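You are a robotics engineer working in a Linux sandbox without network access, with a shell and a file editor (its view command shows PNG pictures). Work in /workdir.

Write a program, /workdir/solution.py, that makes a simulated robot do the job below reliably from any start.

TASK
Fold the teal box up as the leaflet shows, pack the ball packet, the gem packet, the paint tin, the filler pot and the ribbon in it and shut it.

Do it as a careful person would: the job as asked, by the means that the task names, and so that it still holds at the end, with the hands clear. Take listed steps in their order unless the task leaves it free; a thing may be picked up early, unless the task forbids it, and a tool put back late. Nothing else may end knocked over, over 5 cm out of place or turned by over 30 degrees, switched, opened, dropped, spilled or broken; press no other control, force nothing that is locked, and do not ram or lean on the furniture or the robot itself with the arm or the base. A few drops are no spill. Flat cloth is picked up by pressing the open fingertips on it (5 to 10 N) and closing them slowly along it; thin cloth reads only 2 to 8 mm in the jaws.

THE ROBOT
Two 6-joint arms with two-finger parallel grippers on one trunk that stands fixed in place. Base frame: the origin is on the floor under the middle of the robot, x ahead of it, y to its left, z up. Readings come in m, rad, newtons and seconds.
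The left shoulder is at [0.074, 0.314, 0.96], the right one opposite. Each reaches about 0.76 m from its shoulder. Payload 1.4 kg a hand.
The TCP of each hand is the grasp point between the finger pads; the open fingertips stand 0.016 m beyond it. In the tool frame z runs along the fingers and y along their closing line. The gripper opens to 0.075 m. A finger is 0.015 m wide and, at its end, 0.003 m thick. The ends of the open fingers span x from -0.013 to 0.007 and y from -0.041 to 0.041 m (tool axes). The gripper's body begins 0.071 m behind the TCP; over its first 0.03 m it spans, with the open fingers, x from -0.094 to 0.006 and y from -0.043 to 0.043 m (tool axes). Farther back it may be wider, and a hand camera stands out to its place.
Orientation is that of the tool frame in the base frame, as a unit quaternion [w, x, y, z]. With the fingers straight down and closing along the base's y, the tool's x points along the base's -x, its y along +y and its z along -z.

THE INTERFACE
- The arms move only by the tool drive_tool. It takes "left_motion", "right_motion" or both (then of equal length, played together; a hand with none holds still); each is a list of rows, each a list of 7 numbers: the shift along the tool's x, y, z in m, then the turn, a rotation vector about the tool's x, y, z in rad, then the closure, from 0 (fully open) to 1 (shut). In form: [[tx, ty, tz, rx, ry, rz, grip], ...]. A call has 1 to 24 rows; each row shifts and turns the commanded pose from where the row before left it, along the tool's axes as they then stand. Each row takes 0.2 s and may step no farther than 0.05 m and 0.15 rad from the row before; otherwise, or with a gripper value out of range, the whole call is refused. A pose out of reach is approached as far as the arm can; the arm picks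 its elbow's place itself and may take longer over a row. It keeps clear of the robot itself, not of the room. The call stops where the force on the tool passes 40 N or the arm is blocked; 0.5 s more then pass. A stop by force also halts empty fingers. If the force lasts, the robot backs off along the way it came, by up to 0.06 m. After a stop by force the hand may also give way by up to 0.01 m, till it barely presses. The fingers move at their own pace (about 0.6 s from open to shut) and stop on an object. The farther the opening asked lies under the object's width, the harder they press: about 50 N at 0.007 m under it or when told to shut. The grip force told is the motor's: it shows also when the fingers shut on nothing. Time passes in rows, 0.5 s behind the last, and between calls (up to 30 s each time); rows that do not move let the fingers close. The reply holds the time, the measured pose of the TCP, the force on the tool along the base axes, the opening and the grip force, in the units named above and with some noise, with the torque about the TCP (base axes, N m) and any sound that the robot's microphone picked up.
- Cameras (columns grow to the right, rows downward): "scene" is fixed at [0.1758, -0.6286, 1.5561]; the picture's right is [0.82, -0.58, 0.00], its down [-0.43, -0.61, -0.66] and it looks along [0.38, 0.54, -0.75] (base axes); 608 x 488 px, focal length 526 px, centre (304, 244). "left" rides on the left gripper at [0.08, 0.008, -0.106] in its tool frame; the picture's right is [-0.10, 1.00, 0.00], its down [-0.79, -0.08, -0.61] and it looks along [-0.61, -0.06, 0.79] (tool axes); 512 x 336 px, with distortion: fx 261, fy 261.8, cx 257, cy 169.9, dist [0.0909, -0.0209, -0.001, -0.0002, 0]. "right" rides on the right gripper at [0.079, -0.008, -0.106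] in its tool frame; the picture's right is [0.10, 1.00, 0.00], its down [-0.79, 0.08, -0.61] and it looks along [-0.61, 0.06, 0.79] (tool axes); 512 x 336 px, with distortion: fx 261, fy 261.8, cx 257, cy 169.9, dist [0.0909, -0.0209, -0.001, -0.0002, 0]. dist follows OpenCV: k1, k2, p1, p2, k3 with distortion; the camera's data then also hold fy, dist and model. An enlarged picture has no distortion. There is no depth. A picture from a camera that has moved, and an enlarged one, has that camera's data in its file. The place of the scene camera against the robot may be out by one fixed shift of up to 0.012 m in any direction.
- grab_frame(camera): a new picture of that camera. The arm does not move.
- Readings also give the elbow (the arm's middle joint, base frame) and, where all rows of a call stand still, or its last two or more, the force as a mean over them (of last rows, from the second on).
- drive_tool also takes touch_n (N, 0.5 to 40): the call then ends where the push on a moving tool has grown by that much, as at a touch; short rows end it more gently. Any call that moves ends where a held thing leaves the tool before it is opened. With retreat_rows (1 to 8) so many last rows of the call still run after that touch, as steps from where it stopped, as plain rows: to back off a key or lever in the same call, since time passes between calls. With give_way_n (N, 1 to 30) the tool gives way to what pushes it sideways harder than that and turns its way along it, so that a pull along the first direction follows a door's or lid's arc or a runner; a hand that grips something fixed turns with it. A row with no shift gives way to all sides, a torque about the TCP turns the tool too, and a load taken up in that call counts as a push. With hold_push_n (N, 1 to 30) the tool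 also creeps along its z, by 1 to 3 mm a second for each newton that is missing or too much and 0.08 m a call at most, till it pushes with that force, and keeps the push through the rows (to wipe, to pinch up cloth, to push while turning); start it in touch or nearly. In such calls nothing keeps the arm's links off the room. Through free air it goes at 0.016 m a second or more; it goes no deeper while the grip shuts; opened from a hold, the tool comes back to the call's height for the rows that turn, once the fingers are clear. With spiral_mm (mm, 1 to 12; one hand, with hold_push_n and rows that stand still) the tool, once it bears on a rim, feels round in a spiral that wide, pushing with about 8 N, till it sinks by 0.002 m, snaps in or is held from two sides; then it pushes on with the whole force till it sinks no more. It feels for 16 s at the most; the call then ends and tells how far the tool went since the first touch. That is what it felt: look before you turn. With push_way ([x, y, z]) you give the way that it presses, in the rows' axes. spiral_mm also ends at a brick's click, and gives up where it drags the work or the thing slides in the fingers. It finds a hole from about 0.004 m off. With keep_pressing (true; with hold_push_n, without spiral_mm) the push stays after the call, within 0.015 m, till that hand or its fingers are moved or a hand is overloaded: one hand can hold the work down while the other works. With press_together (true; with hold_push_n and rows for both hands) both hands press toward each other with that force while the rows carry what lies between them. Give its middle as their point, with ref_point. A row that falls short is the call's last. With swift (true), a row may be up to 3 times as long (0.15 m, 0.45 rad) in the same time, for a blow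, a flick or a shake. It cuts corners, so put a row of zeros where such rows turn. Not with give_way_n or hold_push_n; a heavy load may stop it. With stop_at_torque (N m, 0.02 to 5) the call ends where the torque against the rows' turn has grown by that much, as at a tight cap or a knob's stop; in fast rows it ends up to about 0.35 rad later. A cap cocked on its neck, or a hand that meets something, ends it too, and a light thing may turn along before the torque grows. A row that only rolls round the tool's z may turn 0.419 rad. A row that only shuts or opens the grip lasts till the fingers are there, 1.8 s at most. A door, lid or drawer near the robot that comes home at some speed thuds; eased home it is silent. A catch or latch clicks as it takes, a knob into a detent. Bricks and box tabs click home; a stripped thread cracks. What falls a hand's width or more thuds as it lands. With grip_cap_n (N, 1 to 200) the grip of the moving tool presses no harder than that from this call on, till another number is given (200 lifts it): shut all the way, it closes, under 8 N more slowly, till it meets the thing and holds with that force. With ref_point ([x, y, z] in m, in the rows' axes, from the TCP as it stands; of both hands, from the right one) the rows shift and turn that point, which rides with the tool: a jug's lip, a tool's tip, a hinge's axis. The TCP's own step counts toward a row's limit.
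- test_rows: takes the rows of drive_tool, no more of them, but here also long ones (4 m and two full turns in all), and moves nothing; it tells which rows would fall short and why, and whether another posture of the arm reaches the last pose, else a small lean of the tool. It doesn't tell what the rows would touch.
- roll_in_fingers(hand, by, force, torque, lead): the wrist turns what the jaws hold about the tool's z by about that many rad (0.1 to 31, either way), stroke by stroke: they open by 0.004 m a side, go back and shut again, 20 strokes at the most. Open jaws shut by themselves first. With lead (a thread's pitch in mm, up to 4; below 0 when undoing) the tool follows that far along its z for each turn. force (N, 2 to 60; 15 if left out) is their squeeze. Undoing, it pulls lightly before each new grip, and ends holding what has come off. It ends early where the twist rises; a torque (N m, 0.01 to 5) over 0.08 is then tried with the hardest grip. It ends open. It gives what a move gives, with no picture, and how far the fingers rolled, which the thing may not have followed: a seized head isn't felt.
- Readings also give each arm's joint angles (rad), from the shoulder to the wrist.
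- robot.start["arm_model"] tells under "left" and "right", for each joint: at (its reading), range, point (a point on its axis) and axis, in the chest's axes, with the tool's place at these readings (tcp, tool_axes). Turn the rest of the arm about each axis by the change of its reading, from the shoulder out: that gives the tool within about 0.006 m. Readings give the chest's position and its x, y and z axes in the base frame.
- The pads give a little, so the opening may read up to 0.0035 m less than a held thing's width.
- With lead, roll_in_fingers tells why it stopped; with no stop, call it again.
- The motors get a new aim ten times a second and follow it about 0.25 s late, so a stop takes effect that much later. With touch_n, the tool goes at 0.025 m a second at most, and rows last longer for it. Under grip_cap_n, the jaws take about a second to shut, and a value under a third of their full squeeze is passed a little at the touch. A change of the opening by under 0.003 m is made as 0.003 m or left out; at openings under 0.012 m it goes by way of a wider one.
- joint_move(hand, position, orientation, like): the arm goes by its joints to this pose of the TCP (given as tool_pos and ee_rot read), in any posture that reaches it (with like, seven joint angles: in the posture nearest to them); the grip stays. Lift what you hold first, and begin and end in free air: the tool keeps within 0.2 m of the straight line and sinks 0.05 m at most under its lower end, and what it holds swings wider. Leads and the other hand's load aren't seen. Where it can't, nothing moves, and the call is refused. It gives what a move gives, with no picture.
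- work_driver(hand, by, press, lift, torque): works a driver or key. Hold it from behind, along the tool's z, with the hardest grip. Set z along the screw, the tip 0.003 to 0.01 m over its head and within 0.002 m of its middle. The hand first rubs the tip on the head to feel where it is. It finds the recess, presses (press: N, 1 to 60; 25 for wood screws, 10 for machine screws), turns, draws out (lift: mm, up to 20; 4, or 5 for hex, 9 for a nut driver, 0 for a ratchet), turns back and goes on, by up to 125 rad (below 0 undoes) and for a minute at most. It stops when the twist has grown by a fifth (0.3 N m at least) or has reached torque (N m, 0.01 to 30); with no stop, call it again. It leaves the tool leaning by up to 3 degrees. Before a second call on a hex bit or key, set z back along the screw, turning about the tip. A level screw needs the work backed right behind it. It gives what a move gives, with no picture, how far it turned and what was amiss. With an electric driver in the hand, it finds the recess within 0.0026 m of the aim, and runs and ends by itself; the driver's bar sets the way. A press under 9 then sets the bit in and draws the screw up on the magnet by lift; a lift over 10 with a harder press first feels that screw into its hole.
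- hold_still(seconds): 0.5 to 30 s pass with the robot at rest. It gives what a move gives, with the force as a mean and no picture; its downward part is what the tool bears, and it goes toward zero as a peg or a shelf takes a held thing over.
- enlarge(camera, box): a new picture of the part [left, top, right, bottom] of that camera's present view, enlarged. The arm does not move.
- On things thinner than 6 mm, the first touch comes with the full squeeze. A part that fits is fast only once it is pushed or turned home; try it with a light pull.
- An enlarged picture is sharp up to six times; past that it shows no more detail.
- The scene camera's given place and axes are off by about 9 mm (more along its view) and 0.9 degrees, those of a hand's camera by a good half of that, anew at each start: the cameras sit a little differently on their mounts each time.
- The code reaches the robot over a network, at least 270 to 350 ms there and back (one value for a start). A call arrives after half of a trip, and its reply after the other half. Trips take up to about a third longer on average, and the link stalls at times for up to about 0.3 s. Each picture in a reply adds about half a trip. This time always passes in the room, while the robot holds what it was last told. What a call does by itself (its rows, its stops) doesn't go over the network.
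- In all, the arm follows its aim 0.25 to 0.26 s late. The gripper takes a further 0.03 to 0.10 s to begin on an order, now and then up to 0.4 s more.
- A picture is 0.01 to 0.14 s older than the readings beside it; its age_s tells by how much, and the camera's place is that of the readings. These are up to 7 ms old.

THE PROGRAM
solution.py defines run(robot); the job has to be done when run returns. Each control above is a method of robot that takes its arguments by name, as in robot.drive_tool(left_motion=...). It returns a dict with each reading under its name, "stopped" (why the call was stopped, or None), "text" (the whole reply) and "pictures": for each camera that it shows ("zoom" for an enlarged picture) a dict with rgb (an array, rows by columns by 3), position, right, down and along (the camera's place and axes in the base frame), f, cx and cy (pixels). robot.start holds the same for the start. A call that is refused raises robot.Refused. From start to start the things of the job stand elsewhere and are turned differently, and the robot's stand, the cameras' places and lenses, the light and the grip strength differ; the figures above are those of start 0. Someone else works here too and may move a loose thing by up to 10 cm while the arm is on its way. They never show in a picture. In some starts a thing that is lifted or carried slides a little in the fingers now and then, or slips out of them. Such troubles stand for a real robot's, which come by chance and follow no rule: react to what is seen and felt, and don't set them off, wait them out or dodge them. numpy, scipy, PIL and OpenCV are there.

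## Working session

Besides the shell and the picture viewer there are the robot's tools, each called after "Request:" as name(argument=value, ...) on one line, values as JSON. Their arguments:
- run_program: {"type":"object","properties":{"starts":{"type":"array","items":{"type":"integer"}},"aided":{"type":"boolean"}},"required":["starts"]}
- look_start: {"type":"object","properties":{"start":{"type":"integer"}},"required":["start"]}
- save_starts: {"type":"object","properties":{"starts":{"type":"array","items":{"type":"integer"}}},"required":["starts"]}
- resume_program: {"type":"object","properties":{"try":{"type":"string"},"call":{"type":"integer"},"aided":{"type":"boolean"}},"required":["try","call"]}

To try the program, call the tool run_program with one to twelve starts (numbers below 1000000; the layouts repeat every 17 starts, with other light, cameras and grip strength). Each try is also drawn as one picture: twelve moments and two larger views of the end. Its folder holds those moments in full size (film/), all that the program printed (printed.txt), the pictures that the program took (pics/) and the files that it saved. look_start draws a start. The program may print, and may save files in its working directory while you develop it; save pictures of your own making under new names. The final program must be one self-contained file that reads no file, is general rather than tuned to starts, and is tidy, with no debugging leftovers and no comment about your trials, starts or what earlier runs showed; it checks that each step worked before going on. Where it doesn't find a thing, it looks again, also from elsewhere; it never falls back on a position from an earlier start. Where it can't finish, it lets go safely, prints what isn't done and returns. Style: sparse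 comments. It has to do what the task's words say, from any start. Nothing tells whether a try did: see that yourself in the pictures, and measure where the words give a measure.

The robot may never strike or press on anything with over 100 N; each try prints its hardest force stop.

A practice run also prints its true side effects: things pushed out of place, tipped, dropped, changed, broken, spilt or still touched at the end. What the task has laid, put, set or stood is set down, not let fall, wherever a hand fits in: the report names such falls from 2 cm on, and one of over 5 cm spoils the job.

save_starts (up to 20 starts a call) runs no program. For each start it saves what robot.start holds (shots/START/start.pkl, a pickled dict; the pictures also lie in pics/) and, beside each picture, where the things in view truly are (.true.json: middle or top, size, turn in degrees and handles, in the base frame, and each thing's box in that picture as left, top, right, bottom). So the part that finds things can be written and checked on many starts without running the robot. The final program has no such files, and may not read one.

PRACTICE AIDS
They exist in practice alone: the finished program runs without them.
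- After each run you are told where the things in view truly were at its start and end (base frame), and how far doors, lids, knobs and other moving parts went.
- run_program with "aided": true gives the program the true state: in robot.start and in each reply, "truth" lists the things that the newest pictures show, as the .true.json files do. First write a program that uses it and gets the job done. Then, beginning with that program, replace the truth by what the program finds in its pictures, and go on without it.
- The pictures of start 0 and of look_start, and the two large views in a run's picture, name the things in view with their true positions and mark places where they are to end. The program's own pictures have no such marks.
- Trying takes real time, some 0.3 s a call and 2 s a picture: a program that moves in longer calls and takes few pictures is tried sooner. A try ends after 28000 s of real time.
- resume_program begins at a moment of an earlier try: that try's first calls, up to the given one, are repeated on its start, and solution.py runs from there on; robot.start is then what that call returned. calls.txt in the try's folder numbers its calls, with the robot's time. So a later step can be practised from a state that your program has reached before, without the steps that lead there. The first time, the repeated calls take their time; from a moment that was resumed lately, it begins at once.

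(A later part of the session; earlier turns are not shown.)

Request:
run_program(starts=[175,176,177,178,179,180,181,182,183,184])

```text
start 175: the program ran to its end; ended at 1938 s after 894 calls; force stops 1, the hardest at 40 N; side effects: none; picture: runs/099_start175/film.png
truly, at the start (base frame, m): teal box middle [0.358, -0.183, 0.741], turned 176.0 degrees; ball packet middle [0.39, 0.312, 0.758], turned 5.0 degrees; teal box inside top [0.358, -0.185, 0.743], turned 176.0 degrees; gem packet middle [0.437, 0.236, 0.757], turned 5.0 degrees; paint tin middle [0.365, 0.146, 0.758], turned 5.0 degrees; filler pot middle [0.444, 0.153, 0.758], turned 5.0 degrees; ribbon middle [0.357, 0.229, 0.757], turned 5.0 degrees; supplies board middle [0.396, 0.244, 0.758], turned 5.0 degrees; teal box right front ear middle [0.258, -0.064, 0.741], turned to -0.0 degrees (shut 90.0, open 0.0); teal box wall top middle [0.367, -0.04, 0.741], turned to -0.0 degrees (shut 90.0, open 0.0); teal box inner wall middle [0.369, -0.011, 0.741], turned to -0.0 degrees (shut 90.0, open 0.0); teal box front wall middle [0.365, -0.07, 0.741], turned to -0.0 degrees (shut 90.0, open 0.0); teal box right side middle [0.25, -0.176, 0.741], turned to -0.0 degrees (shut 90.0, open 0.0); teal box left front ear middle [0.473, -0.077, 0.741], turned to -0.0 degrees (shut 90.0, open 0.0); teal box left side middle [0.466, -0.19, 0.741], turned to -0.0 degrees (shut 90.0, open 0.0); teal box right back ear middle [0.243, -0.288, 0.741], turned to 0.0 degrees (shut 90.0, open 0.0)
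truly, at the end (base frame, m): teal box middle [0.375, -0.061, 0.741], turned -179.0 degrees; ball packet middle [0.411, -0.034, 0.753], turned 1.0 degrees; teal box inside top [0.375, -0.062, 0.743], turned -179.0 degrees; gem packet middle [0.332, -0.066, 0.752], turned 0.0 degrees; paint tin middle [0.343, -0.021, 0.753], turned -54.0 degrees; filler pot middle [0.353, -0.112, 0.753], turned -69.0 degrees; ribbon middle [0.401, -0.089, 0.752], turned -100.0 degrees; supplies board middle [0.396, 0.244, 0.758], turned 5.0 degrees; teal box right back ear middle [0.324, -0.145, 0.768], turned to 89.4 degrees (shut 90.0, open 0.0); teal box back wall middle [0.377, -0.148, 0.768], turned to 87.5 degrees (shut 90.0, open 0.0); teal box left back ear middle [0.429, -0.143, 0.768], turned to 89.4 degrees (shut 90.0, open 0.0)
truly, parts that move: teal box right front ear turns from 90 (shut) to 0 (open) degrees: -0 at the start, -1.5 to 130 on the way, 89.6 at the end; teal box wall top turns from 90 (shut) to 0 (open) degrees: -0 at the start, -0.1 to 96.7 on the way, 89.4 at the end; teal box inner wall turns from 90 (shut) to 0 (open) degrees: -0 at the start, -0 to 106.2 on the way, 89.8 at the end; teal box front wall turns from 90 (shut) to 0 (open) degrees: -0 at the start, -4 to 90.5 on the way, 89.5 at the end; teal box right side turns from 90 (shut) to 0 (open) degrees: -0 at the start, -0 to 123.2 on the way, 89.2 at the end; teal box left front ear turns from 90 (shut) to 0 (open) degrees: -0 at the start, -22.8 to 131.3 on the way, 89.6 at the end; teal box left side turns from 90 (shut) to 0 (open) degrees: -0 at the start, -0 to 146.1 on the way, 89.2 at the end; teal box right back ear turns from 90 (shut) to 0 (open) degrees: 0 at the start, 0 to 148.1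 on the way, 89.4 at the end
A pinch is broken off: stopped in row 7 (right hand): the force on the tool passed its limit at 40 N (the readings are from after the stop); the commanded pose is now the measured one
A pinch is broken off: the card isn't in the fingers
Trouble with shutting the lid: the box can't be made out
Trouble with shutting the lid: the box can't be made out
Trouble with shutting the lid: the box can't be made out
Trouble with shutting the lid: the box can't be made out
Trouble with shutting the lid: the box can't be made out
Not done: shutting the lid

start 176: the program ran to its end; ended at 1832 s after 859 calls; force stops 0; side effects: none; picture: runs/099_start176/film.png
truly, at the start (base frame, m): teal box middle [0.405, -0.108, 0.741], turned 152.0 degrees; ball packet middle [0.474, 0.279, 0.758], turned 75.0 degrees; teal box inside top [0.404, -0.11, 0.743], turned 152.0 degrees; gem packet middle [0.562, 0.296, 0.757], turned 75.0 degrees; paint tin middle [0.621, 0.198, 0.758], turned 75.0 degrees; filler pot middle [0.642, 0.275, 0.758], turned 75.0 degrees; ribbon middle [0.541, 0.219, 0.757], turned 75.0 degrees; teal box right side middle [0.309, -0.058, 0.741], turned to -0.0 degrees (shut 90.0, open 0.0); teal box right back ear middle [0.257, -0.158, 0.741], turned to 0.0 degrees (shut 90.0, open 0.0); teal box right front ear middle [0.361, 0.042, 0.741], turned to -0.0 degrees (shut 90.0, open 0.0); teal box back wall middle [0.353, -0.209, 0.741], turned to -0.0 degrees (shut 90.0, open 0.0); teal box front wall middle [0.458, -0.008, 0.741], turned to -0.0 degrees (shut 90.0, open 0.0); teal box right lid wing middle [0.215, -0.262, 0.741], turned to 0.0 degrees (shut 90.0, open 0.0); supplies board middle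 [0.54, 0.261, 0.758], turned 75.0 degrees; teal box wall top middle [0.471, 0.019, 0.741], turned to -0.0 degrees (shut 90.0, open 0.0); teal box inner wall middle [0.485, 0.045, 0.741], turned to -0.0 degrees (shut 90.0, open 0.0)
truly, at the end (base frame, m): teal box middle [0.415, -0.042, 0.741], turned -179.0 degrees; ball packet middle [0.448, -0.014, 0.753], turned 1.0 degrees; teal box inside top [0.415, -0.044, 0.743], turned -179.0 degrees; gem packet middle [0.371, -0.046, 0.752], turned 1.0 degrees; paint tin middle [0.38, -0.003, 0.753], turned 1.0 degrees; filler pot middle [0.394, -0.098, 0.753], turned -13.0 degrees; ribbon middle [0.441, -0.065, 0.752], turned -13.0 degrees; supplies board middle [0.54, 0.261, 0.758], turned 75.0 degrees; teal box right back ear middle [0.365, -0.127, 0.768], turned to 89.5 degrees (shut 90.0, open 0.0); teal box back wall middle [0.418, -0.13, 0.768], turned to 87.7 degrees (shut 90.0, open 0.0); teal box left back ear middle [0.47, -0.124, 0.768], turned to 89.5 degrees (shut 90.0, open 0.0)
truly, parts that move: teal box right side turns from 90 (shut) to 0 (open) degrees: -0 at the start, -0 to 127.8 on the way, 89.6 at the end; teal box right back ear turns from 90 (shut) to 0 (open) degrees: 0 at the start, 0 to 148.3 on the way, 89.5 at the end; teal box right front ear turns from 90 (shut) to 0 (open) degrees: -0 at the start, -1.3 to 130.5 on the way, 89.6 at the end; teal box back wall turns from 90 (shut) to 0 (open) degrees: -0 at the start, -1.4 to 88.9 on the way, 87.7 at the end; teal box front wall turns from 90 (shut) to 0 (open) degrees: -0 at the start, -3.5 to 90.5 on the way, 89.5 at the end; teal box right lid wing turns from 90 (shut) to 0 (open) degrees: 0 at the start, 0 to 155.1 on the way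, 90.7 at the end; teal box wall top turns from 90 (shut) to 0 (open) degrees: -0 at the start, -0.1 to 96.4 on the way, 89.3 at the end; teal box inner wall turns from 90 (shut) to 0 (open) degrees: -0 at the start, -0 to 100.1 on the way, 90 at the end
A pinch is broken off: the card isn't in the fingers
The box is folded, packed and shut.

start 177: the program ran to its end; ended at 1728 s after 807 calls; force stops 0; side effects: none; picture: runs/099_start177/film.png
truly, at the start (base frame, m): teal box middle [0.4, -0.177, 0.741], turned 173.0 degrees; ball packet middle [0.422, 0.274, 0.758], turned 70.0 degrees; teal box inside top [0.4, -0.179, 0.743], turned 173.0 degrees; gem packet middle [0.511, 0.283, 0.757], turned 70.0 degrees; paint tin middle [0.561, 0.179, 0.758], turned 70.0 degrees; filler pot middle [0.589, 0.254, 0.758], turned 70.0 degrees; ribbon middle [0.483, 0.208, 0.757], turned 70.0 degrees; teal box right front ear middle [0.306, -0.053, 0.741], turned to -0.0 degrees (shut 90.0, open 0.0); teal box right side middle [0.292, -0.165, 0.741], turned to -0.0 degrees (shut 90.0, open 0.0); teal box front wall middle [0.413, -0.065, 0.741], turned to -0.0 degrees (shut 90.0, open 0.0); teal box wall top middle [0.417, -0.035, 0.741], turned to -0.0 degrees (shut 90.0, open 0.0); teal box inner wall middle [0.42, -0.006, 0.741], turned to -0.0 degrees (shut 90.0, open 0.0); teal box right back ear middle [0.279, -0.276, 0.741], turned to 0.0 degrees (shut 90.0, open 0.0); teal box left front ear middle [0.52, -0.078, 0.741], turned to -0.0 degrees (shut 90.0, open 0.0); teal box back wall middle [0.386, -0.29, 0.741], turned to -0.0 degrees (shut 90.0, open 0.0); teal box left side middle [0.507, -0.19, 0.741], turned to -0.0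 degrees (shut 90.0, open 0.0)
truly, at the end (base frame, m): teal box middle [0.386, -0.022, 0.741], turned -178.0 degrees; ball packet middle [0.42, 0.008, 0.753], turned 2.0 degrees; teal box inside top [0.386, -0.024, 0.743], turned -178.0 degrees; gem packet middle [0.343, -0.025, 0.752], turned 2.0 degrees; paint tin middle [0.354, 0.022, 0.753], turned -4.0 degrees; filler pot middle [0.366, -0.075, 0.753], turned -19.0 degrees; ribbon middle [0.414, -0.051, 0.752], turned 85.0 degrees; supplies board middle [0.486, 0.25, 0.758], turned 70.0 degrees; teal box right back ear middle [0.336, -0.107, 0.768], turned to 89.5 degrees (shut 90.0, open 0.0); teal box back wall middle [0.389, -0.109, 0.768], turned to 87.7 degrees (shut 90.0, open 0.0)
truly, parts that move: teal box right front ear turns from 90 (shut) to 0 (open) degrees: -0 at the start, -1.6 to 130.6 on the way, 89.6 at the end; teal box right side turns from 90 (shut) to 0 (open) degrees: -0 at the start, -0 to 126.7 on the way, 89.7 at the end; teal box front wall turns from 90 (shut) to 0 (open) degrees: -0 at the start, -3.8 to 90.5 on the way, 89.5 at the end; teal box wall top turns from 90 (shut) to 0 (open) degrees: -0 at the start, -0.1 to 97.3 on the way, 89.5 at the end; teal box inner wall turns from 90 (shut) to 0 (open) degrees: -0 at the start, -0 to 105 on the way, 89.7 at the end; teal box right back ear turns from 90 (shut) to 0 (open) degrees: 0 at the start, -0.3 to 148.7 on the way, 89.5 at the end; teal box left front ear turns from 90 (shut) to 0 (open) degrees: -0 at the start, -22.7 to 131.4 on the way, 89.6 at the end; teal box back wall turns from 90 (shut) to 0 (open) degrees: -0 at the start, -0.8 to 88.1 on the way, 87.7 at the end
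The box is folded, packed and shut.

start 178: the program ran to its end; ended at 2085 s after 988 calls; force stops 0; side effects: none; picture: runs/099_start178/film.png
truly, at the start (base frame, m): teal box middle [0.463, -0.165, 0.741], turned -168.0 degrees; ball packet middle [0.442, 0.184, 0.758], turned 77.0 degrees; teal box inside top [0.463, -0.167, 0.743], turned -168.0 degrees; gem packet middle [0.528, 0.206, 0.757], turned 77.0 degrees; paint tin middle [0.592, 0.109, 0.758], turned 77.0 degrees; filler pot middle [0.609, 0.187, 0.758], turned 77.0 degrees; ribbon middle [0.511, 0.128, 0.757], turned 77.0 degrees; teal box right front ear middle [0.334, -0.078, 0.741], turned to -0.0 degrees (shut 90.0, open 0.0); supplies board middle [0.508, 0.169, 0.758], turned 77.0 degrees; teal box right side middle [0.357, -0.188, 0.741], turned to -0.0 degrees (shut 90.0, open 0.0); teal box inner wall middle [0.427, 0.003, 0.741], turned to -0.0 degrees (shut 90.0, open 0.0); teal box front wall middle [0.439, -0.055, 0.741], turned to -0.0 degrees (shut 90.0, open 0.0); teal box wall top middle [0.433, -0.025, 0.741], turned to -0.0 degrees (shut 90.0, open 0.0); teal box right back ear middle [0.38, -0.298, 0.741], turned to 0.0 degrees (shut 90.0, open 0.0); teal box left front ear middle [0.545, -0.033, 0.741], turned to -0.0 degrees (shut 90.0, open 0.0); teal box back wall middle [0.486, -0.276, 0.741], turned to -0.0 degrees (shut 90.0, open 0.0)
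truly, at the end (base frame, m): teal box middle [0.39, -0.064, 0.741], turned 180.0 degrees; ball packet middle [0.426, -0.036, 0.753], turned 180.0 degrees; teal box inside top [0.39, -0.065, 0.743], turned 180.0 degrees; gem packet middle [0.347, -0.067, 0.752], turned 0.0 degrees; paint tin middle [0.359, -0.023, 0.753], turned 1.0 degrees; filler pot middle [0.367, -0.12, 0.753], turned 2.0 degrees; ribbon middle [0.415, -0.088, 0.752], turned -13.0 degrees; teal box right back ear middle [0.338, -0.147, 0.767], turned to 89.5 degrees (shut 90.0, open 0.0); teal box back wall middle [0.39, -0.151, 0.768], turned to 87.7 degrees (shut 90.0, open 0.0); teal box left back ear middle [0.442, -0.147, 0.768], turned to 89.5 degrees (shut 90.0, open 0.0); supplies board middle [0.508, 0.169, 0.758], turned 77.0 degrees
truly, parts that move: teal box right front ear turns from 90 (shut) to 0 (open) degrees: -0 at the start, -7.7 to 130.7 on the way, 89.6 at the end; teal box right side turns from 90 (shut) to 0 (open) degrees: -0 at the start, -0 to 138.3 on the way, 91.1 at the end; teal box inner wall turns from 90 (shut) to 0 (open) degrees: -0 at the start, -0 to 108.3 on the way, 90.1 at the end; teal box front wall turns from 90 (shut) to 0 (open) degrees: -0 at the start, -2.1 to 90.5 on the way, 89.5 at the end; teal box wall top turns from 90 (shut) to 0 (open) degrees: -0 at the start, -0.1 to 98.2 on the way, 89.1 at the end; teal box right back ear turns from 90 (shut) to 0 (open) degrees: 0 at the start, -7.6 to 147.8 on the way, 89.5 at the end; teal box left front ear turns from 90 (shut) to 0 (open) degrees: -0 at the start, -6.8 to 130.6 on the way, 89.6 at the end; teal box back wall turns from 90 (shut) to 0 (open) degrees: -0 at the start, -0.6 to 88.9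 on the way, 87.7 at the end
A pinch is broken off: the card isn't in the fingers
The box is folded, packed and shut.

start 179: the program ran to its end; ended at 1699 s after 815 calls; force stops 0; side effects: none; picture: runs/099_start179/film.png
truly, at the start (base frame, m): teal box middle [0.48, -0.189, 0.741], turned 168.0 degrees; ball packet middle [0.686, 0.229, 0.758], turned -77.0 degrees; teal box inside top [0.48, -0.191, 0.743], turned 168.0 degrees; gem packet middle [0.617, 0.171, 0.757], turned -77.0 degrees; paint tin middle [0.518, 0.23, 0.758], turned -77.0 degrees; filler pot middle [0.537, 0.152, 0.758], turned -77.0 degrees; ribbon middle [0.599, 0.249, 0.757], turned -77.0 degrees; teal box right side middle [0.374, -0.167, 0.741], turned to -0.0 degrees (shut 90.0, open 0.0); teal box right front ear middle [0.397, -0.057, 0.741], turned to -0.0 degrees (shut 90.0, open 0.0); teal box right back ear middle [0.351, -0.278, 0.741], turned to 0.0 degrees (shut 90.0, open 0.0); teal box front wall middle [0.503, -0.078, 0.741], turned to -0.0 degrees (shut 90.0, open 0.0); teal box wall top middle [0.509, -0.049, 0.741], turned to -0.0 degrees (shut 90.0, open 0.0); teal box inner wall middle [0.515, -0.02, 0.741], turned to -0.0 degrees (shut 90.0, open 0.0); teal box back wall middle [0.457, -0.3, 0.741], turned to -0.0 degrees (shut 90.0, open 0.0); teal box right lid wing middle [0.339, -0.39, 0.741], turned to 0.0 degrees (shut 90.0, open 0.0); teal box left side middle [0.586, -0.211, 0.741], turned to -0.0 degrees (shut 90.0, open 0.0)
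truly, at the end (base frame, m): teal box middle [0.391, -0.032, 0.741], turned -177.0 degrees; ball packet middle [0.413, -0.01, 0.753], turned 169.0 degrees; teal box inside top [0.391, -0.033, 0.743], turned -177.0 degrees; gem packet middle [0.358, -0.036, 0.752], turned 4.0 degrees; paint tin middle [0.347, 0.008, 0.753], turned -149.0 degrees; filler pot middle [0.368, -0.088, 0.753], turned -148.0 degrees; ribbon middle [0.422, -0.062, 0.752], turned -149.0 degrees; teal box right back ear middle [0.343, -0.118, 0.768], turned to 89.5 degrees (shut 90.0, open 0.0); teal box back wall middle [0.396, -0.119, 0.768], turned to 87.7 degrees (shut 90.0, open 0.0); teal box left back ear middle [0.448, -0.112, 0.768], turned to 89.5 degrees (shut 90.0, open 0.0)
truly, parts that move: teal box right side turns from 90 (shut) to 0 (open) degrees: -0 at the start, -0 to 117.3 on the way, 89.5 at the end; teal box right front ear turns from 90 (shut) to 0 (open) degrees: -0 at the start, -2.4 to 129.7 on the way, 89.6 at the end; teal box right back ear turns from 90 (shut) to 0 (open) degrees: 0 at the start, -2.3 to 148 on the way, 89.5 at the end; teal box front wall turns from 90 (shut) to 0 (open) degrees: -0 at the start, -5.3 to 90.5 on the way, 89.5 at the end; teal box wall top turns from 90 (shut) to 0 (open) degrees: -0 at the start, -0.1 to 97.4 on the way, 89 at the end; teal box inner wall turns from 90 (shut) to 0 (open) degrees: -0 at the start, -0 to 104.7 on the way, 90.2 at the end; teal box back wall turns from 90 (shut) to 0 (open) degrees: -0 at the start, -1.7 to 88.1 on the way, 87.7 at the end; teal box right lid wing turns from 90 (shut) to 0 (open) degrees: 0 at the start, 0 to 152.8 on the way, 89 at the end
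The box is folded, packed and shut.

start 180: the program ran to its end; ended at 2049 s after 980 calls; force stops 1, the hardest at 40 N; side effects: none; picture: runs/099_start180/film.png
truly, at the start (base frame, m): teal box middle [0.379, -0.173, 0.741], turned -162.0 degrees; ball packet middle [0.435, 0.218, 0.758], turned 98.0 degrees; teal box inside top [0.379, -0.175, 0.743], turned -162.0 degrees; gem packet middle [0.508, 0.269, 0.757], turned 98.0 degrees; paint tin middle [0.602, 0.202, 0.758], turned 98.0 degrees; filler pot middle [0.59, 0.281, 0.758], turned 98.0 degrees; ribbon middle [0.52, 0.19, 0.757], turned 98.0 degrees; teal box right front ear middle [0.241, -0.1, 0.741], turned to -0.0 degrees (shut 90.0, open 0.0); teal box wall top middle [0.334, -0.037, 0.741], turned to -0.0 degrees (shut 90.0, open 0.0); teal box inner wall middle [0.324, -0.009, 0.741], turned to -0.0 degrees (shut 90.0, open 0.0); teal box front wall middle [0.343, -0.066, 0.741], turned to -0.0 degrees (shut 90.0, open 0.0); teal box right side middle [0.276, -0.207, 0.741], turned to -0.0 degrees (shut 90.0, open 0.0); teal box left front ear middle [0.446, -0.032, 0.741], turned to -0.0 degrees (shut 90.0, open 0.0); teal box left side middle [0.481, -0.139, 0.741], turned to -0.0 degrees (shut 90.0, open 0.0); teal box right back ear middle [0.311, -0.314, 0.741], turned to 0.0 degrees (shut 90.0, open 0.0); teal box back wall middle [0.414, -0.281, 0.741], turned to -0.0 degrees (shut 90.0, open 0.0)
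truly, at the end (base frame, m): teal box middle [0.391, -0.035, 0.741], turned 178.0 degrees; ball packet middle [0.423, -0.006, 0.753], turned -92.0 degrees; teal box inside top [0.391, -0.036, 0.743], turned 178.0 degrees; gem packet middle [0.354, -0.037, 0.752], turned 176.0 degrees; paint tin middle [0.359, 0.009, 0.753], turned 7.0 degrees; filler pot middle [0.368, -0.088, 0.753], turned 7.0 degrees; ribbon middle [0.426, -0.061, 0.752], turned 38.0 degrees; supplies board middle [0.502, 0.228, 0.758], turned 98.0 degrees; teal box right back ear middle [0.336, -0.116, 0.768], turned to 89.5 degrees (shut 90.0, open 0.0); teal box back wall middle [0.388, -0.122, 0.768], turned to 87.7 degrees (shut 90.0, open 0.0); teal box left back ear middle [0.441, -0.12, 0.768], turned to 89.5 degrees (shut 90.0, open 0.0)
truly, parts that move: teal box right front ear turns from 90 (shut) to 0 (open) degrees: -0 at the start, -1.5 to 130 on the way, 89.6 at the end; teal box wall top turns from 90 (shut) to 0 (open) degrees: -0 at the start, -0.1 to 98.5 on the way, 89.3 at the end; teal box inner wall turns from 90 (shut) to 0 (open) degrees: -0 at the start, -0 to 106.9 on the way, 90 at the end; teal box front wall turns from 90 (shut) to 0 (open) degrees: -0 at the start, -3.8 to 90.8 on the way, 89.5 at the end; teal box right side turns from 90 (shut) to 0 (open) degrees: -0 at the start, -0 to 126.3 on the way, 89.5 at the end; teal box left front ear turns from 90 (shut) to 0 (open) degrees: -0 at the start, -2.2 to 130.9 on the way, 89.6 at the end; teal box left side turns from 90 (shut) to 0 (open) degrees: -0 at the start, -0 to 135.8 on the way, 89.5 at the end; teal box right back ear turns from 90 (shut) to 0 (open) degrees: 0 at the start, -0.4 to 148.4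 on the way, 89.5 at the end
Trouble with the inner wall: stopped in row 1 (left hand): the force on the tool passed its limit at 40 N (the readings are from after the stop); the commanded pose is now the measured one
A pinch is broken off: the card isn't in the fingers
A pinch is broken off: the card isn't in the fingers
Trouble with packing: the ball packet doesn't lie in the box
The box is folded, packed and shut.

start 181: the program ran to its end; ended at 1752 s after 834 calls; force stops 0; side effects: none; picture: runs/099_start181/film.png
truly, at the start (base frame, m): teal box middle [0.367, -0.236, 0.741], turned 157.0 degrees; ball packet middle [0.462, 0.123, 0.758], turned -128.0 degrees; teal box inside top [0.366, -0.237, 0.743], turned 157.0 degrees; gem packet middle [0.374, 0.14, 0.757], turned -128.0 degrees; paint tin middle [0.357, 0.254, 0.758], turned -128.0 degrees; filler pot middle [0.308, 0.19, 0.758], turned -128.0 degrees; ribbon middle [0.423, 0.203, 0.757], turned -128.0 degrees; supplies board middle [0.408, 0.164, 0.758], turned -128.0 degrees; teal box right front ear middle [0.31, -0.09, 0.741], turned to -0.0 degrees (shut 90.0, open 0.0); teal box right side middle [0.267, -0.194, 0.741], turned to -0.0 degrees (shut 90.0, open 0.0); teal box front wall middle [0.411, -0.131, 0.741], turned to -0.0 degrees (shut 90.0, open 0.0); teal box wall top middle [0.422, -0.103, 0.741], turned to -0.0 degrees (shut 90.0, open 0.0); teal box inner wall middle [0.433, -0.076, 0.741], turned to -0.0 degrees (shut 90.0, open 0.0); teal box right back ear middle [0.224, -0.298, 0.741], turned to 0.0 degrees (shut 90.0, open 0.0); teal box left front ear middle [0.51, -0.173, 0.741], turned to -0.0 degrees (shut 90.0, open 0.0); teal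 box back wall middle [0.324, -0.34, 0.741], turned to -0.0 degrees (shut 90.0, open 0.0)
truly, at the end (base frame, m): teal box middle [0.373, -0.13, 0.741], turned -179.0 degrees; ball packet middle [0.413, -0.102, 0.753], turned -179.0 degrees; teal box inside top [0.373, -0.131, 0.743], turned -179.0 degrees; gem packet middle [0.331, -0.134, 0.752], turned -180.0 degrees; paint tin middle [0.342, -0.089, 0.753], turned 159.0 degrees; filler pot middle [0.353, -0.182, 0.753], turned 173.0 degrees; ribbon middle [0.407, -0.153, 0.752], turned 173.0 degrees; teal box right back ear middle [0.323, -0.214, 0.767], turned to 89.5 degrees (shut 90.0, open 0.0); teal box back wall middle [0.375, -0.217, 0.768], turned to 87.7 degrees (shut 90.0, open 0.0); teal box left back ear middle [0.427, -0.212, 0.768], turned to 89.5 degrees (shut 90.0, open 0.0); teal box lid middle [0.373, -0.137, 0.791], turned to 94.6 degrees (shut 90.0, open 0.0); teal box right lid wing middle [0.296, -0.136, 0.77], turned to 89.8 degrees (shut 90.0, open 0.0); teal box right side middle [0.292, -0.131, 0.768], turned to 91.1 degrees (shut 90.0, open 0.0); supplies board middle [0.408, 0.164, 0.758], turned -128.0 degrees; leaflet middle [0.629, -0.254, 0.873], turned -97.0 degrees; teal box left lid wing middle [0.451, -0.132, 0.77], turned to 89.5 degrees (shut 90.0, open 0.0)
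truly, parts that move: teal box right front ear turns from 90 (shut) to 0 (open) degrees: -0 at the start, -1.5 to 131.2 on the way, 89.6 at the end; teal box right side turns from 90 (shut) to 0 (open) degrees: -0 at the start, -0 to 135 on the way, 91.1 at the end; teal box front wall turns from 90 (shut) to 0 (open) degrees: -0 at the start, -1.8 to 90.4 on the way, 89.5 at the end; teal box wall top turns from 90 (shut) to 0 (open) degrees: -0 at the start, -0.1 to 105.7 on the way, 91.5 at the end; teal box inner wall turns from 90 (shut) to 0 (open) degrees: -0 at the start, -3 to 105.7 on the way, 87.7 at the end; teal box right back ear turns from 90 (shut) to 0 (open) degrees: 0 at the start, -1 to 148.5 on the way, 89.5 at the end; teal box left front ear turns from 90 (shut) to 0 (open) degrees: -0 at the start, -26.6 to 131.4 on the way, 89.6 at the end; teal box back wall turns from 90 (shut) to 0 (open) degrees: -0 at the start, -1.3 to 89.4 on the way, 87.7 at the end
The box is folded, packed and shut.

start 182: the program ran to its end; ended at 1933 s after 917 calls; force stops 0; side effects: none; picture: runs/099_start182/film.png
truly, at the start (base frame, m): teal box middle [0.503, -0.131, 0.741], turned 169.0 degrees; ball packet middle [0.491, 0.269, 0.758], turned 65.0 degrees; teal box inside top [0.503, -0.133, 0.743], turned 169.0 degrees; gem packet middle [0.58, 0.272, 0.757], turned 65.0 degrees; paint tin middle [0.623, 0.165, 0.758], turned 65.0 degrees; filler pot middle [0.656, 0.237, 0.758], turned 65.0 degrees; ribbon middle [0.547, 0.199, 0.757], turned 65.0 degrees; teal box right side middle [0.397, -0.111, 0.741], turned to -0.0 degrees (shut 90.0, open 0.0); teal box right front ear middle [0.417, -0.001, 0.741],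 turned to -0.0 degrees (shut 90.0, open 0.0); teal box right back ear middle [0.376, -0.222, 0.741], turned to 0.0 degrees (shut 90.0, open 0.0); teal box front wall middle [0.524, -0.02, 0.741], turned to -0.0 degrees (shut 90.0, open 0.0); teal box wall top middle [0.529, 0.01, 0.741], turned to -0.0 degrees (shut 90.0, open 0.0); teal box inner wall middle [0.535, 0.039, 0.741], turned to -0.0 degrees (shut 90.0, open 0.0); teal box back wall middle [0.482, -0.243, 0.741], turned to -0.0 degrees (shut 90.0, open 0.0); teal box right lid wing middle [0.366, -0.334, 0.741], turned to 0.0 degrees (shut 90.0, open 0.0); teal box left side middle [0.609, -0.151, 0.741], turned to -0.0 degrees (shut 90.0, open 0.0)
truly, at the end (base frame, m): teal box middle [0.415, -0.025, 0.741], turned -179.0 degrees; ball packet middle [0.446, 0.005, 0.753], turned 1.0 degrees; teal box inside top [0.415, -0.026, 0.743], turned -179.0 degrees; gem packet middle [0.373, -0.029, 0.752], turned 1.0 degrees; paint tin middle [0.38, 0.014, 0.753], turned -8.0 degrees; filler pot middle [0.395, -0.083, 0.753], turned -24.0 degrees; ribbon middle [0.446, -0.053, 0.752], turned 82.0 degrees; supplies board middle [0.553, 0.24, 0.758], turned 65.0 degrees; teal box right back ear middle [0.365, -0.109, 0.768], turned to 89.5 degrees (shut 90.0, open 0.0); teal box back wall middle [0.417, -0.112, 0.768], turned to 87.7 degrees (shut 90.0, open 0.0)
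truly, parts that move: teal box right side turns from 90 (shut) to 0 (open) degrees: -0 at the start, -0 to 137.7 on the way, 90.9 at the end; teal box right front ear turns from 90 (shut) to 0 (open) degrees: -0 at the start, -6.3 to 131 on the way, 89.6 at the end; teal box right back ear turns from 90 (shut) to 0 (open) degrees: 0 at the start, -6.3 to 148.5 on the way, 89.5 at the end; teal box front wall turns from 90 (shut) to 0 (open) degrees: -0 at the start, -5.2 to 90.5 on the way, 89.5 at the end; teal box wall top turns from 90 (shut) to 0 (open) degrees: -0 at the start, -0 to 97.4 on the way, 89.4 at the end; teal box inner wall turns from 90 (shut) to 0 (open) degrees: -0 at the start, -0 to 109.1 on the way, 89.9 at the end; teal box back wall turns from 90 (shut) to 0 (open) degrees: -0 at the start, -0.3 to 87.7 on the way, 87.7 at the end; teal box right lid wing turns from 90 (shut) to 0 (open) degrees: 0 at the start, 0 to 157.2 on the way, 91.9 at the end
A pinch is broken off: the card isn't in the fingers
A pinch is broken off: the card isn't in the fingers
Trouble with the ribbon: something is in the way
The box is folded, packed and shut.

start 183: the program ran to its end; ended at 1741 s after 817 calls; force stops 0; side effects: none; picture: runs/099_start183/film.png
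truly, at the start (base frame, m): teal box middle [0.465, -0.131, 0.741], turned 157.0 degrees; ball packet middle [0.428, 0.271, 0.758], turned 76.0 degrees; teal box inside top [0.464, -0.132, 0.743], turned 157.0 degrees; gem packet middle [0.515, 0.29, 0.757], turned 76.0 degrees; paint tin middle [0.576, 0.192, 0.758], turned 76.0 degrees; filler pot middle [0.596, 0.269, 0.758], turned 76.0 degrees; ribbon middle [0.496, 0.212, 0.757], turned 76.0 degrees; teal box right side middle [0.365, -0.088, 0.741], turned to -0.0 degrees (shut 90.0, open 0.0); teal box right front ear middle [0.41, 0.015, 0.741], turned to -0.0 degrees (shut 90.0, open 0.0); teal box right back ear middle [0.321, -0.192, 0.741], turned to 0.0 degrees (shut 90.0, open 0.0); supplies board middle [0.494, 0.254, 0.758], turned 76.0 degrees; teal box front wall middle [0.509, -0.027, 0.741], turned to -0.0 degrees (shut 90.0, open 0.0); teal box back wall middle [0.421, -0.235, 0.741], turned to -0.0 degrees (shut 90.0, open 0.0); teal box wall top middle [0.521, 0.001, 0.741], turned to -0.0 degrees (shut 90.0, open 0.0); teal box right lid wing middle [0.287, -0.299, 0.741], turned to 0.0 degrees (shut 90.0, open 0.0); teal box inner wall middle [0.532, 0.028, 0.741], turned to -0.0 degrees (shut 90.0, open 0.0)
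truly, at the end (base frame, m): teal box middle [0.401, -0.033, 0.741], turned -177.0 degrees; ball packet middle [0.437, -0.005, 0.753], turned 3.0 degrees; teal box inside top [0.401, -0.035, 0.743], turned -177.0 degrees; gem packet middle [0.36, -0.04, 0.752], turned 3.0 degrees; paint tin middle [0.369, 0.006, 0.753], turned 3.0 degrees; filler pot middle [0.38, -0.087, 0.753], turned -12.0 degrees; ribbon middle [0.426, -0.059, 0.752], turned -28.0 degrees; supplies board middle [0.494, 0.254, 0.758], turned 76.0 degrees; teal box right back ear middle [0.353, -0.12, 0.768], turned to 89.5 degrees (shut 90.0, open 0.0); teal box back wall middle [0.405, -0.121, 0.768], turned to 87.7 degrees (shut 90.0, open 0.0); teal box left back ear middle [0.457, -0.114, 0.768], turned to 89.5 degrees (shut 90.0, open 0.0)
truly, parts that move: teal box right side turns from 90 (shut) to 0 (open) degrees: -0 at the start, -0 to 120.3 on the way, 89.6 at the end; teal box right front ear turns from 90 (shut) to 0 (open) degrees: -0 at the start, -1.6 to 130.7 on the way, 89.6 at the end; teal box right back ear turns from 90 (shut) to 0 (open) degrees: 0 at the start, -1.5 to 148.6 on the way, 89.5 at the end; teal box front wall turns from 90 (shut) to 0 (open) degrees: -0 at the start, -4.7 to 90.5 on the way, 89.5 at the end; teal box back wall turns from 90 (shut) to 0 (open) degrees: -0 at the start, -0.6 to 87.7 on the way, 87.7 at the end; teal box wall top turns from 90 (shut) to 0 (open) degrees: -0 at the start, -0.1 to 96.7 on the way, 89.7 at the end; teal box right lid wing turns from 90 (shut) to 0 (open) degrees: 0 at the start, 0 to 155.9 on the way, 90.9 at the end; teal box inner wall turns from 90 (shut) to 0 (open) degrees: -0 at the start, -0 to 100.4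 on the way, 89.6 at the end
A pinch is broken off: the card isn't in the fingers
The box is folded, packed and shut.

start 184: the program ran to its end; ended at 1895 s after 883 calls; force stops 0; side effects: none; picture: runs/099_start184/film.png
truly, at the start (base frame, m): teal box middle [0.4, -0.221, 0.741], turned 176.0 degrees; ball packet middle [0.499, 0.128, 0.758], turned -136.0 degrees; teal box inside top [0.4, -0.222, 0.743], turned 176.0 degrees; gem packet middle [0.415, 0.158, 0.757], turned -136.0 degrees; paint tin middle [0.415, 0.274, 0.758], turned -136.0 degrees; filler pot middle [0.357, 0.218, 0.758], turned -136.0 degrees; ribbon middle [0.473, 0.213, 0.757], turned -136.0 degrees; teal box right front ear middle [0.299, -0.102, 0.741], turned to -0.0 degrees (shut 90.0, open 0.0); teal box front wall middle [0.407, -0.108, 0.741], turned to -0.0 degrees (shut 90.0, open 0.0); teal box right side middle [0.292, -0.214, 0.741], turned to -0.0 degrees (shut 90.0, open 0.0); teal box wall top middle [0.409, -0.078, 0.741], turned to -0.0 degrees (shut 90.0, open 0.0); teal box inner wall middle [0.411, -0.048, 0.741], turned to -0.0 degrees (shut 90.0, open 0.0); supplies board middle [0.452, 0.177, 0.758], turned -136.0 degrees; teal box left front ear middle [0.515, -0.115, 0.741], turned to -0.0 degrees (shut 90.0, open 0.0); teal box right back ear middle [0.285, -0.326, 0.741], turned to 0.0 degrees (shut 90.0, open 0.0); teal box left side middle [0.508, -0.227, 0.741], turned to -0.0 degrees (shut 90.0, open 0.0)
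truly, at the end (base frame, m): teal box middle [0.365, -0.116, 0.741], turned 178.0 degrees; ball packet middle [0.404, -0.089, 0.753], turned 177.0 degrees; teal box inside top [0.365, -0.118, 0.743], turned 178.0 degrees; gem packet middle [0.324, -0.118, 0.752], turned 176.0 degrees; paint tin middle [0.337, -0.074, 0.753], turned 132.0 degrees; filler pot middle [0.341, -0.167, 0.753], turned 148.0 degrees; ribbon middle [0.391, -0.135, 0.752], turned 133.0 degrees; teal box right back ear middle [0.31, -0.197, 0.768], turned to 89.5 degrees (shut 90.0, open 0.0); teal box back wall middle [0.362, -0.204, 0.768], turned to 87.7 degrees (shut 90.0, open 0.0); teal box left back ear middle [0.414, -0.202, 0.768], turned to 89.5 degrees (shut 90.0, open 0.0); teal box lid middle [0.365, -0.123, 0.792], turned to 94.1 degrees (shut 90.0, open 0.0); teal box right lid wing middle [0.288, -0.117, 0.771], turned to 88.6 degrees (shut 90.0, open 0.0); supplies board middle [0.452, 0.177, 0.758], turned -136.0 degrees; teal box right side middle [0.283, -0.113, 0.768], turned to 89.6 degrees (shut 90.0, open 0.0); teal box left lid wing middle [0.442, -0.123, 0.771], turned to 89.1 degrees (shut 90.0, open 0.0); teal box left side middle [0.447, -0.119, 0.768], turned to 89.6 degrees (shut 90.0, open 0.0)
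truly, parts that move: teal box right front ear turns from 90 (shut) to 0 (open) degrees: -0 at the start, -2 to 130.2 on the way, 89.6 at the end; teal box front wall turns from 90 (shut) to 0 (open) degrees: -0 at the start, -4.2 to 90.5 on the way, 89.5 at the end; teal box right side turns from 90 (shut) to 0 (open) degrees: -0 at the start, -0 to 129.5 on the way, 89.6 at the end; teal box wall top turns from 90 (shut) to 0 (open) degrees: -0 at the start, -0.1 to 98.9 on the way, 90.9 at the end; teal box inner wall turns from 90 (shut) to 0 (open) degrees: -0 at the start, -0 to 100.7 on the way, 88.4 at the end; teal box left front ear turns from 90 (shut) to 0 (open) degrees: -0 at the start, -19.4 to 131.4 on the way, 89.6 at the end; teal box right back ear turns from 90 (shut) to 0 (open) degrees: 0 at the start, 0 to 148.6 on the way, 89.5 at the end; teal box left side turns from 90 (shut) to 0 (open) degrees: -0 at the start, -0 to 144.8 on the way, 89.6 at the end
A pinch is broken off: the card isn't in the fingers
A pinch is broken off: the card isn't in the fingers
The box is folded, packed and shut.
```

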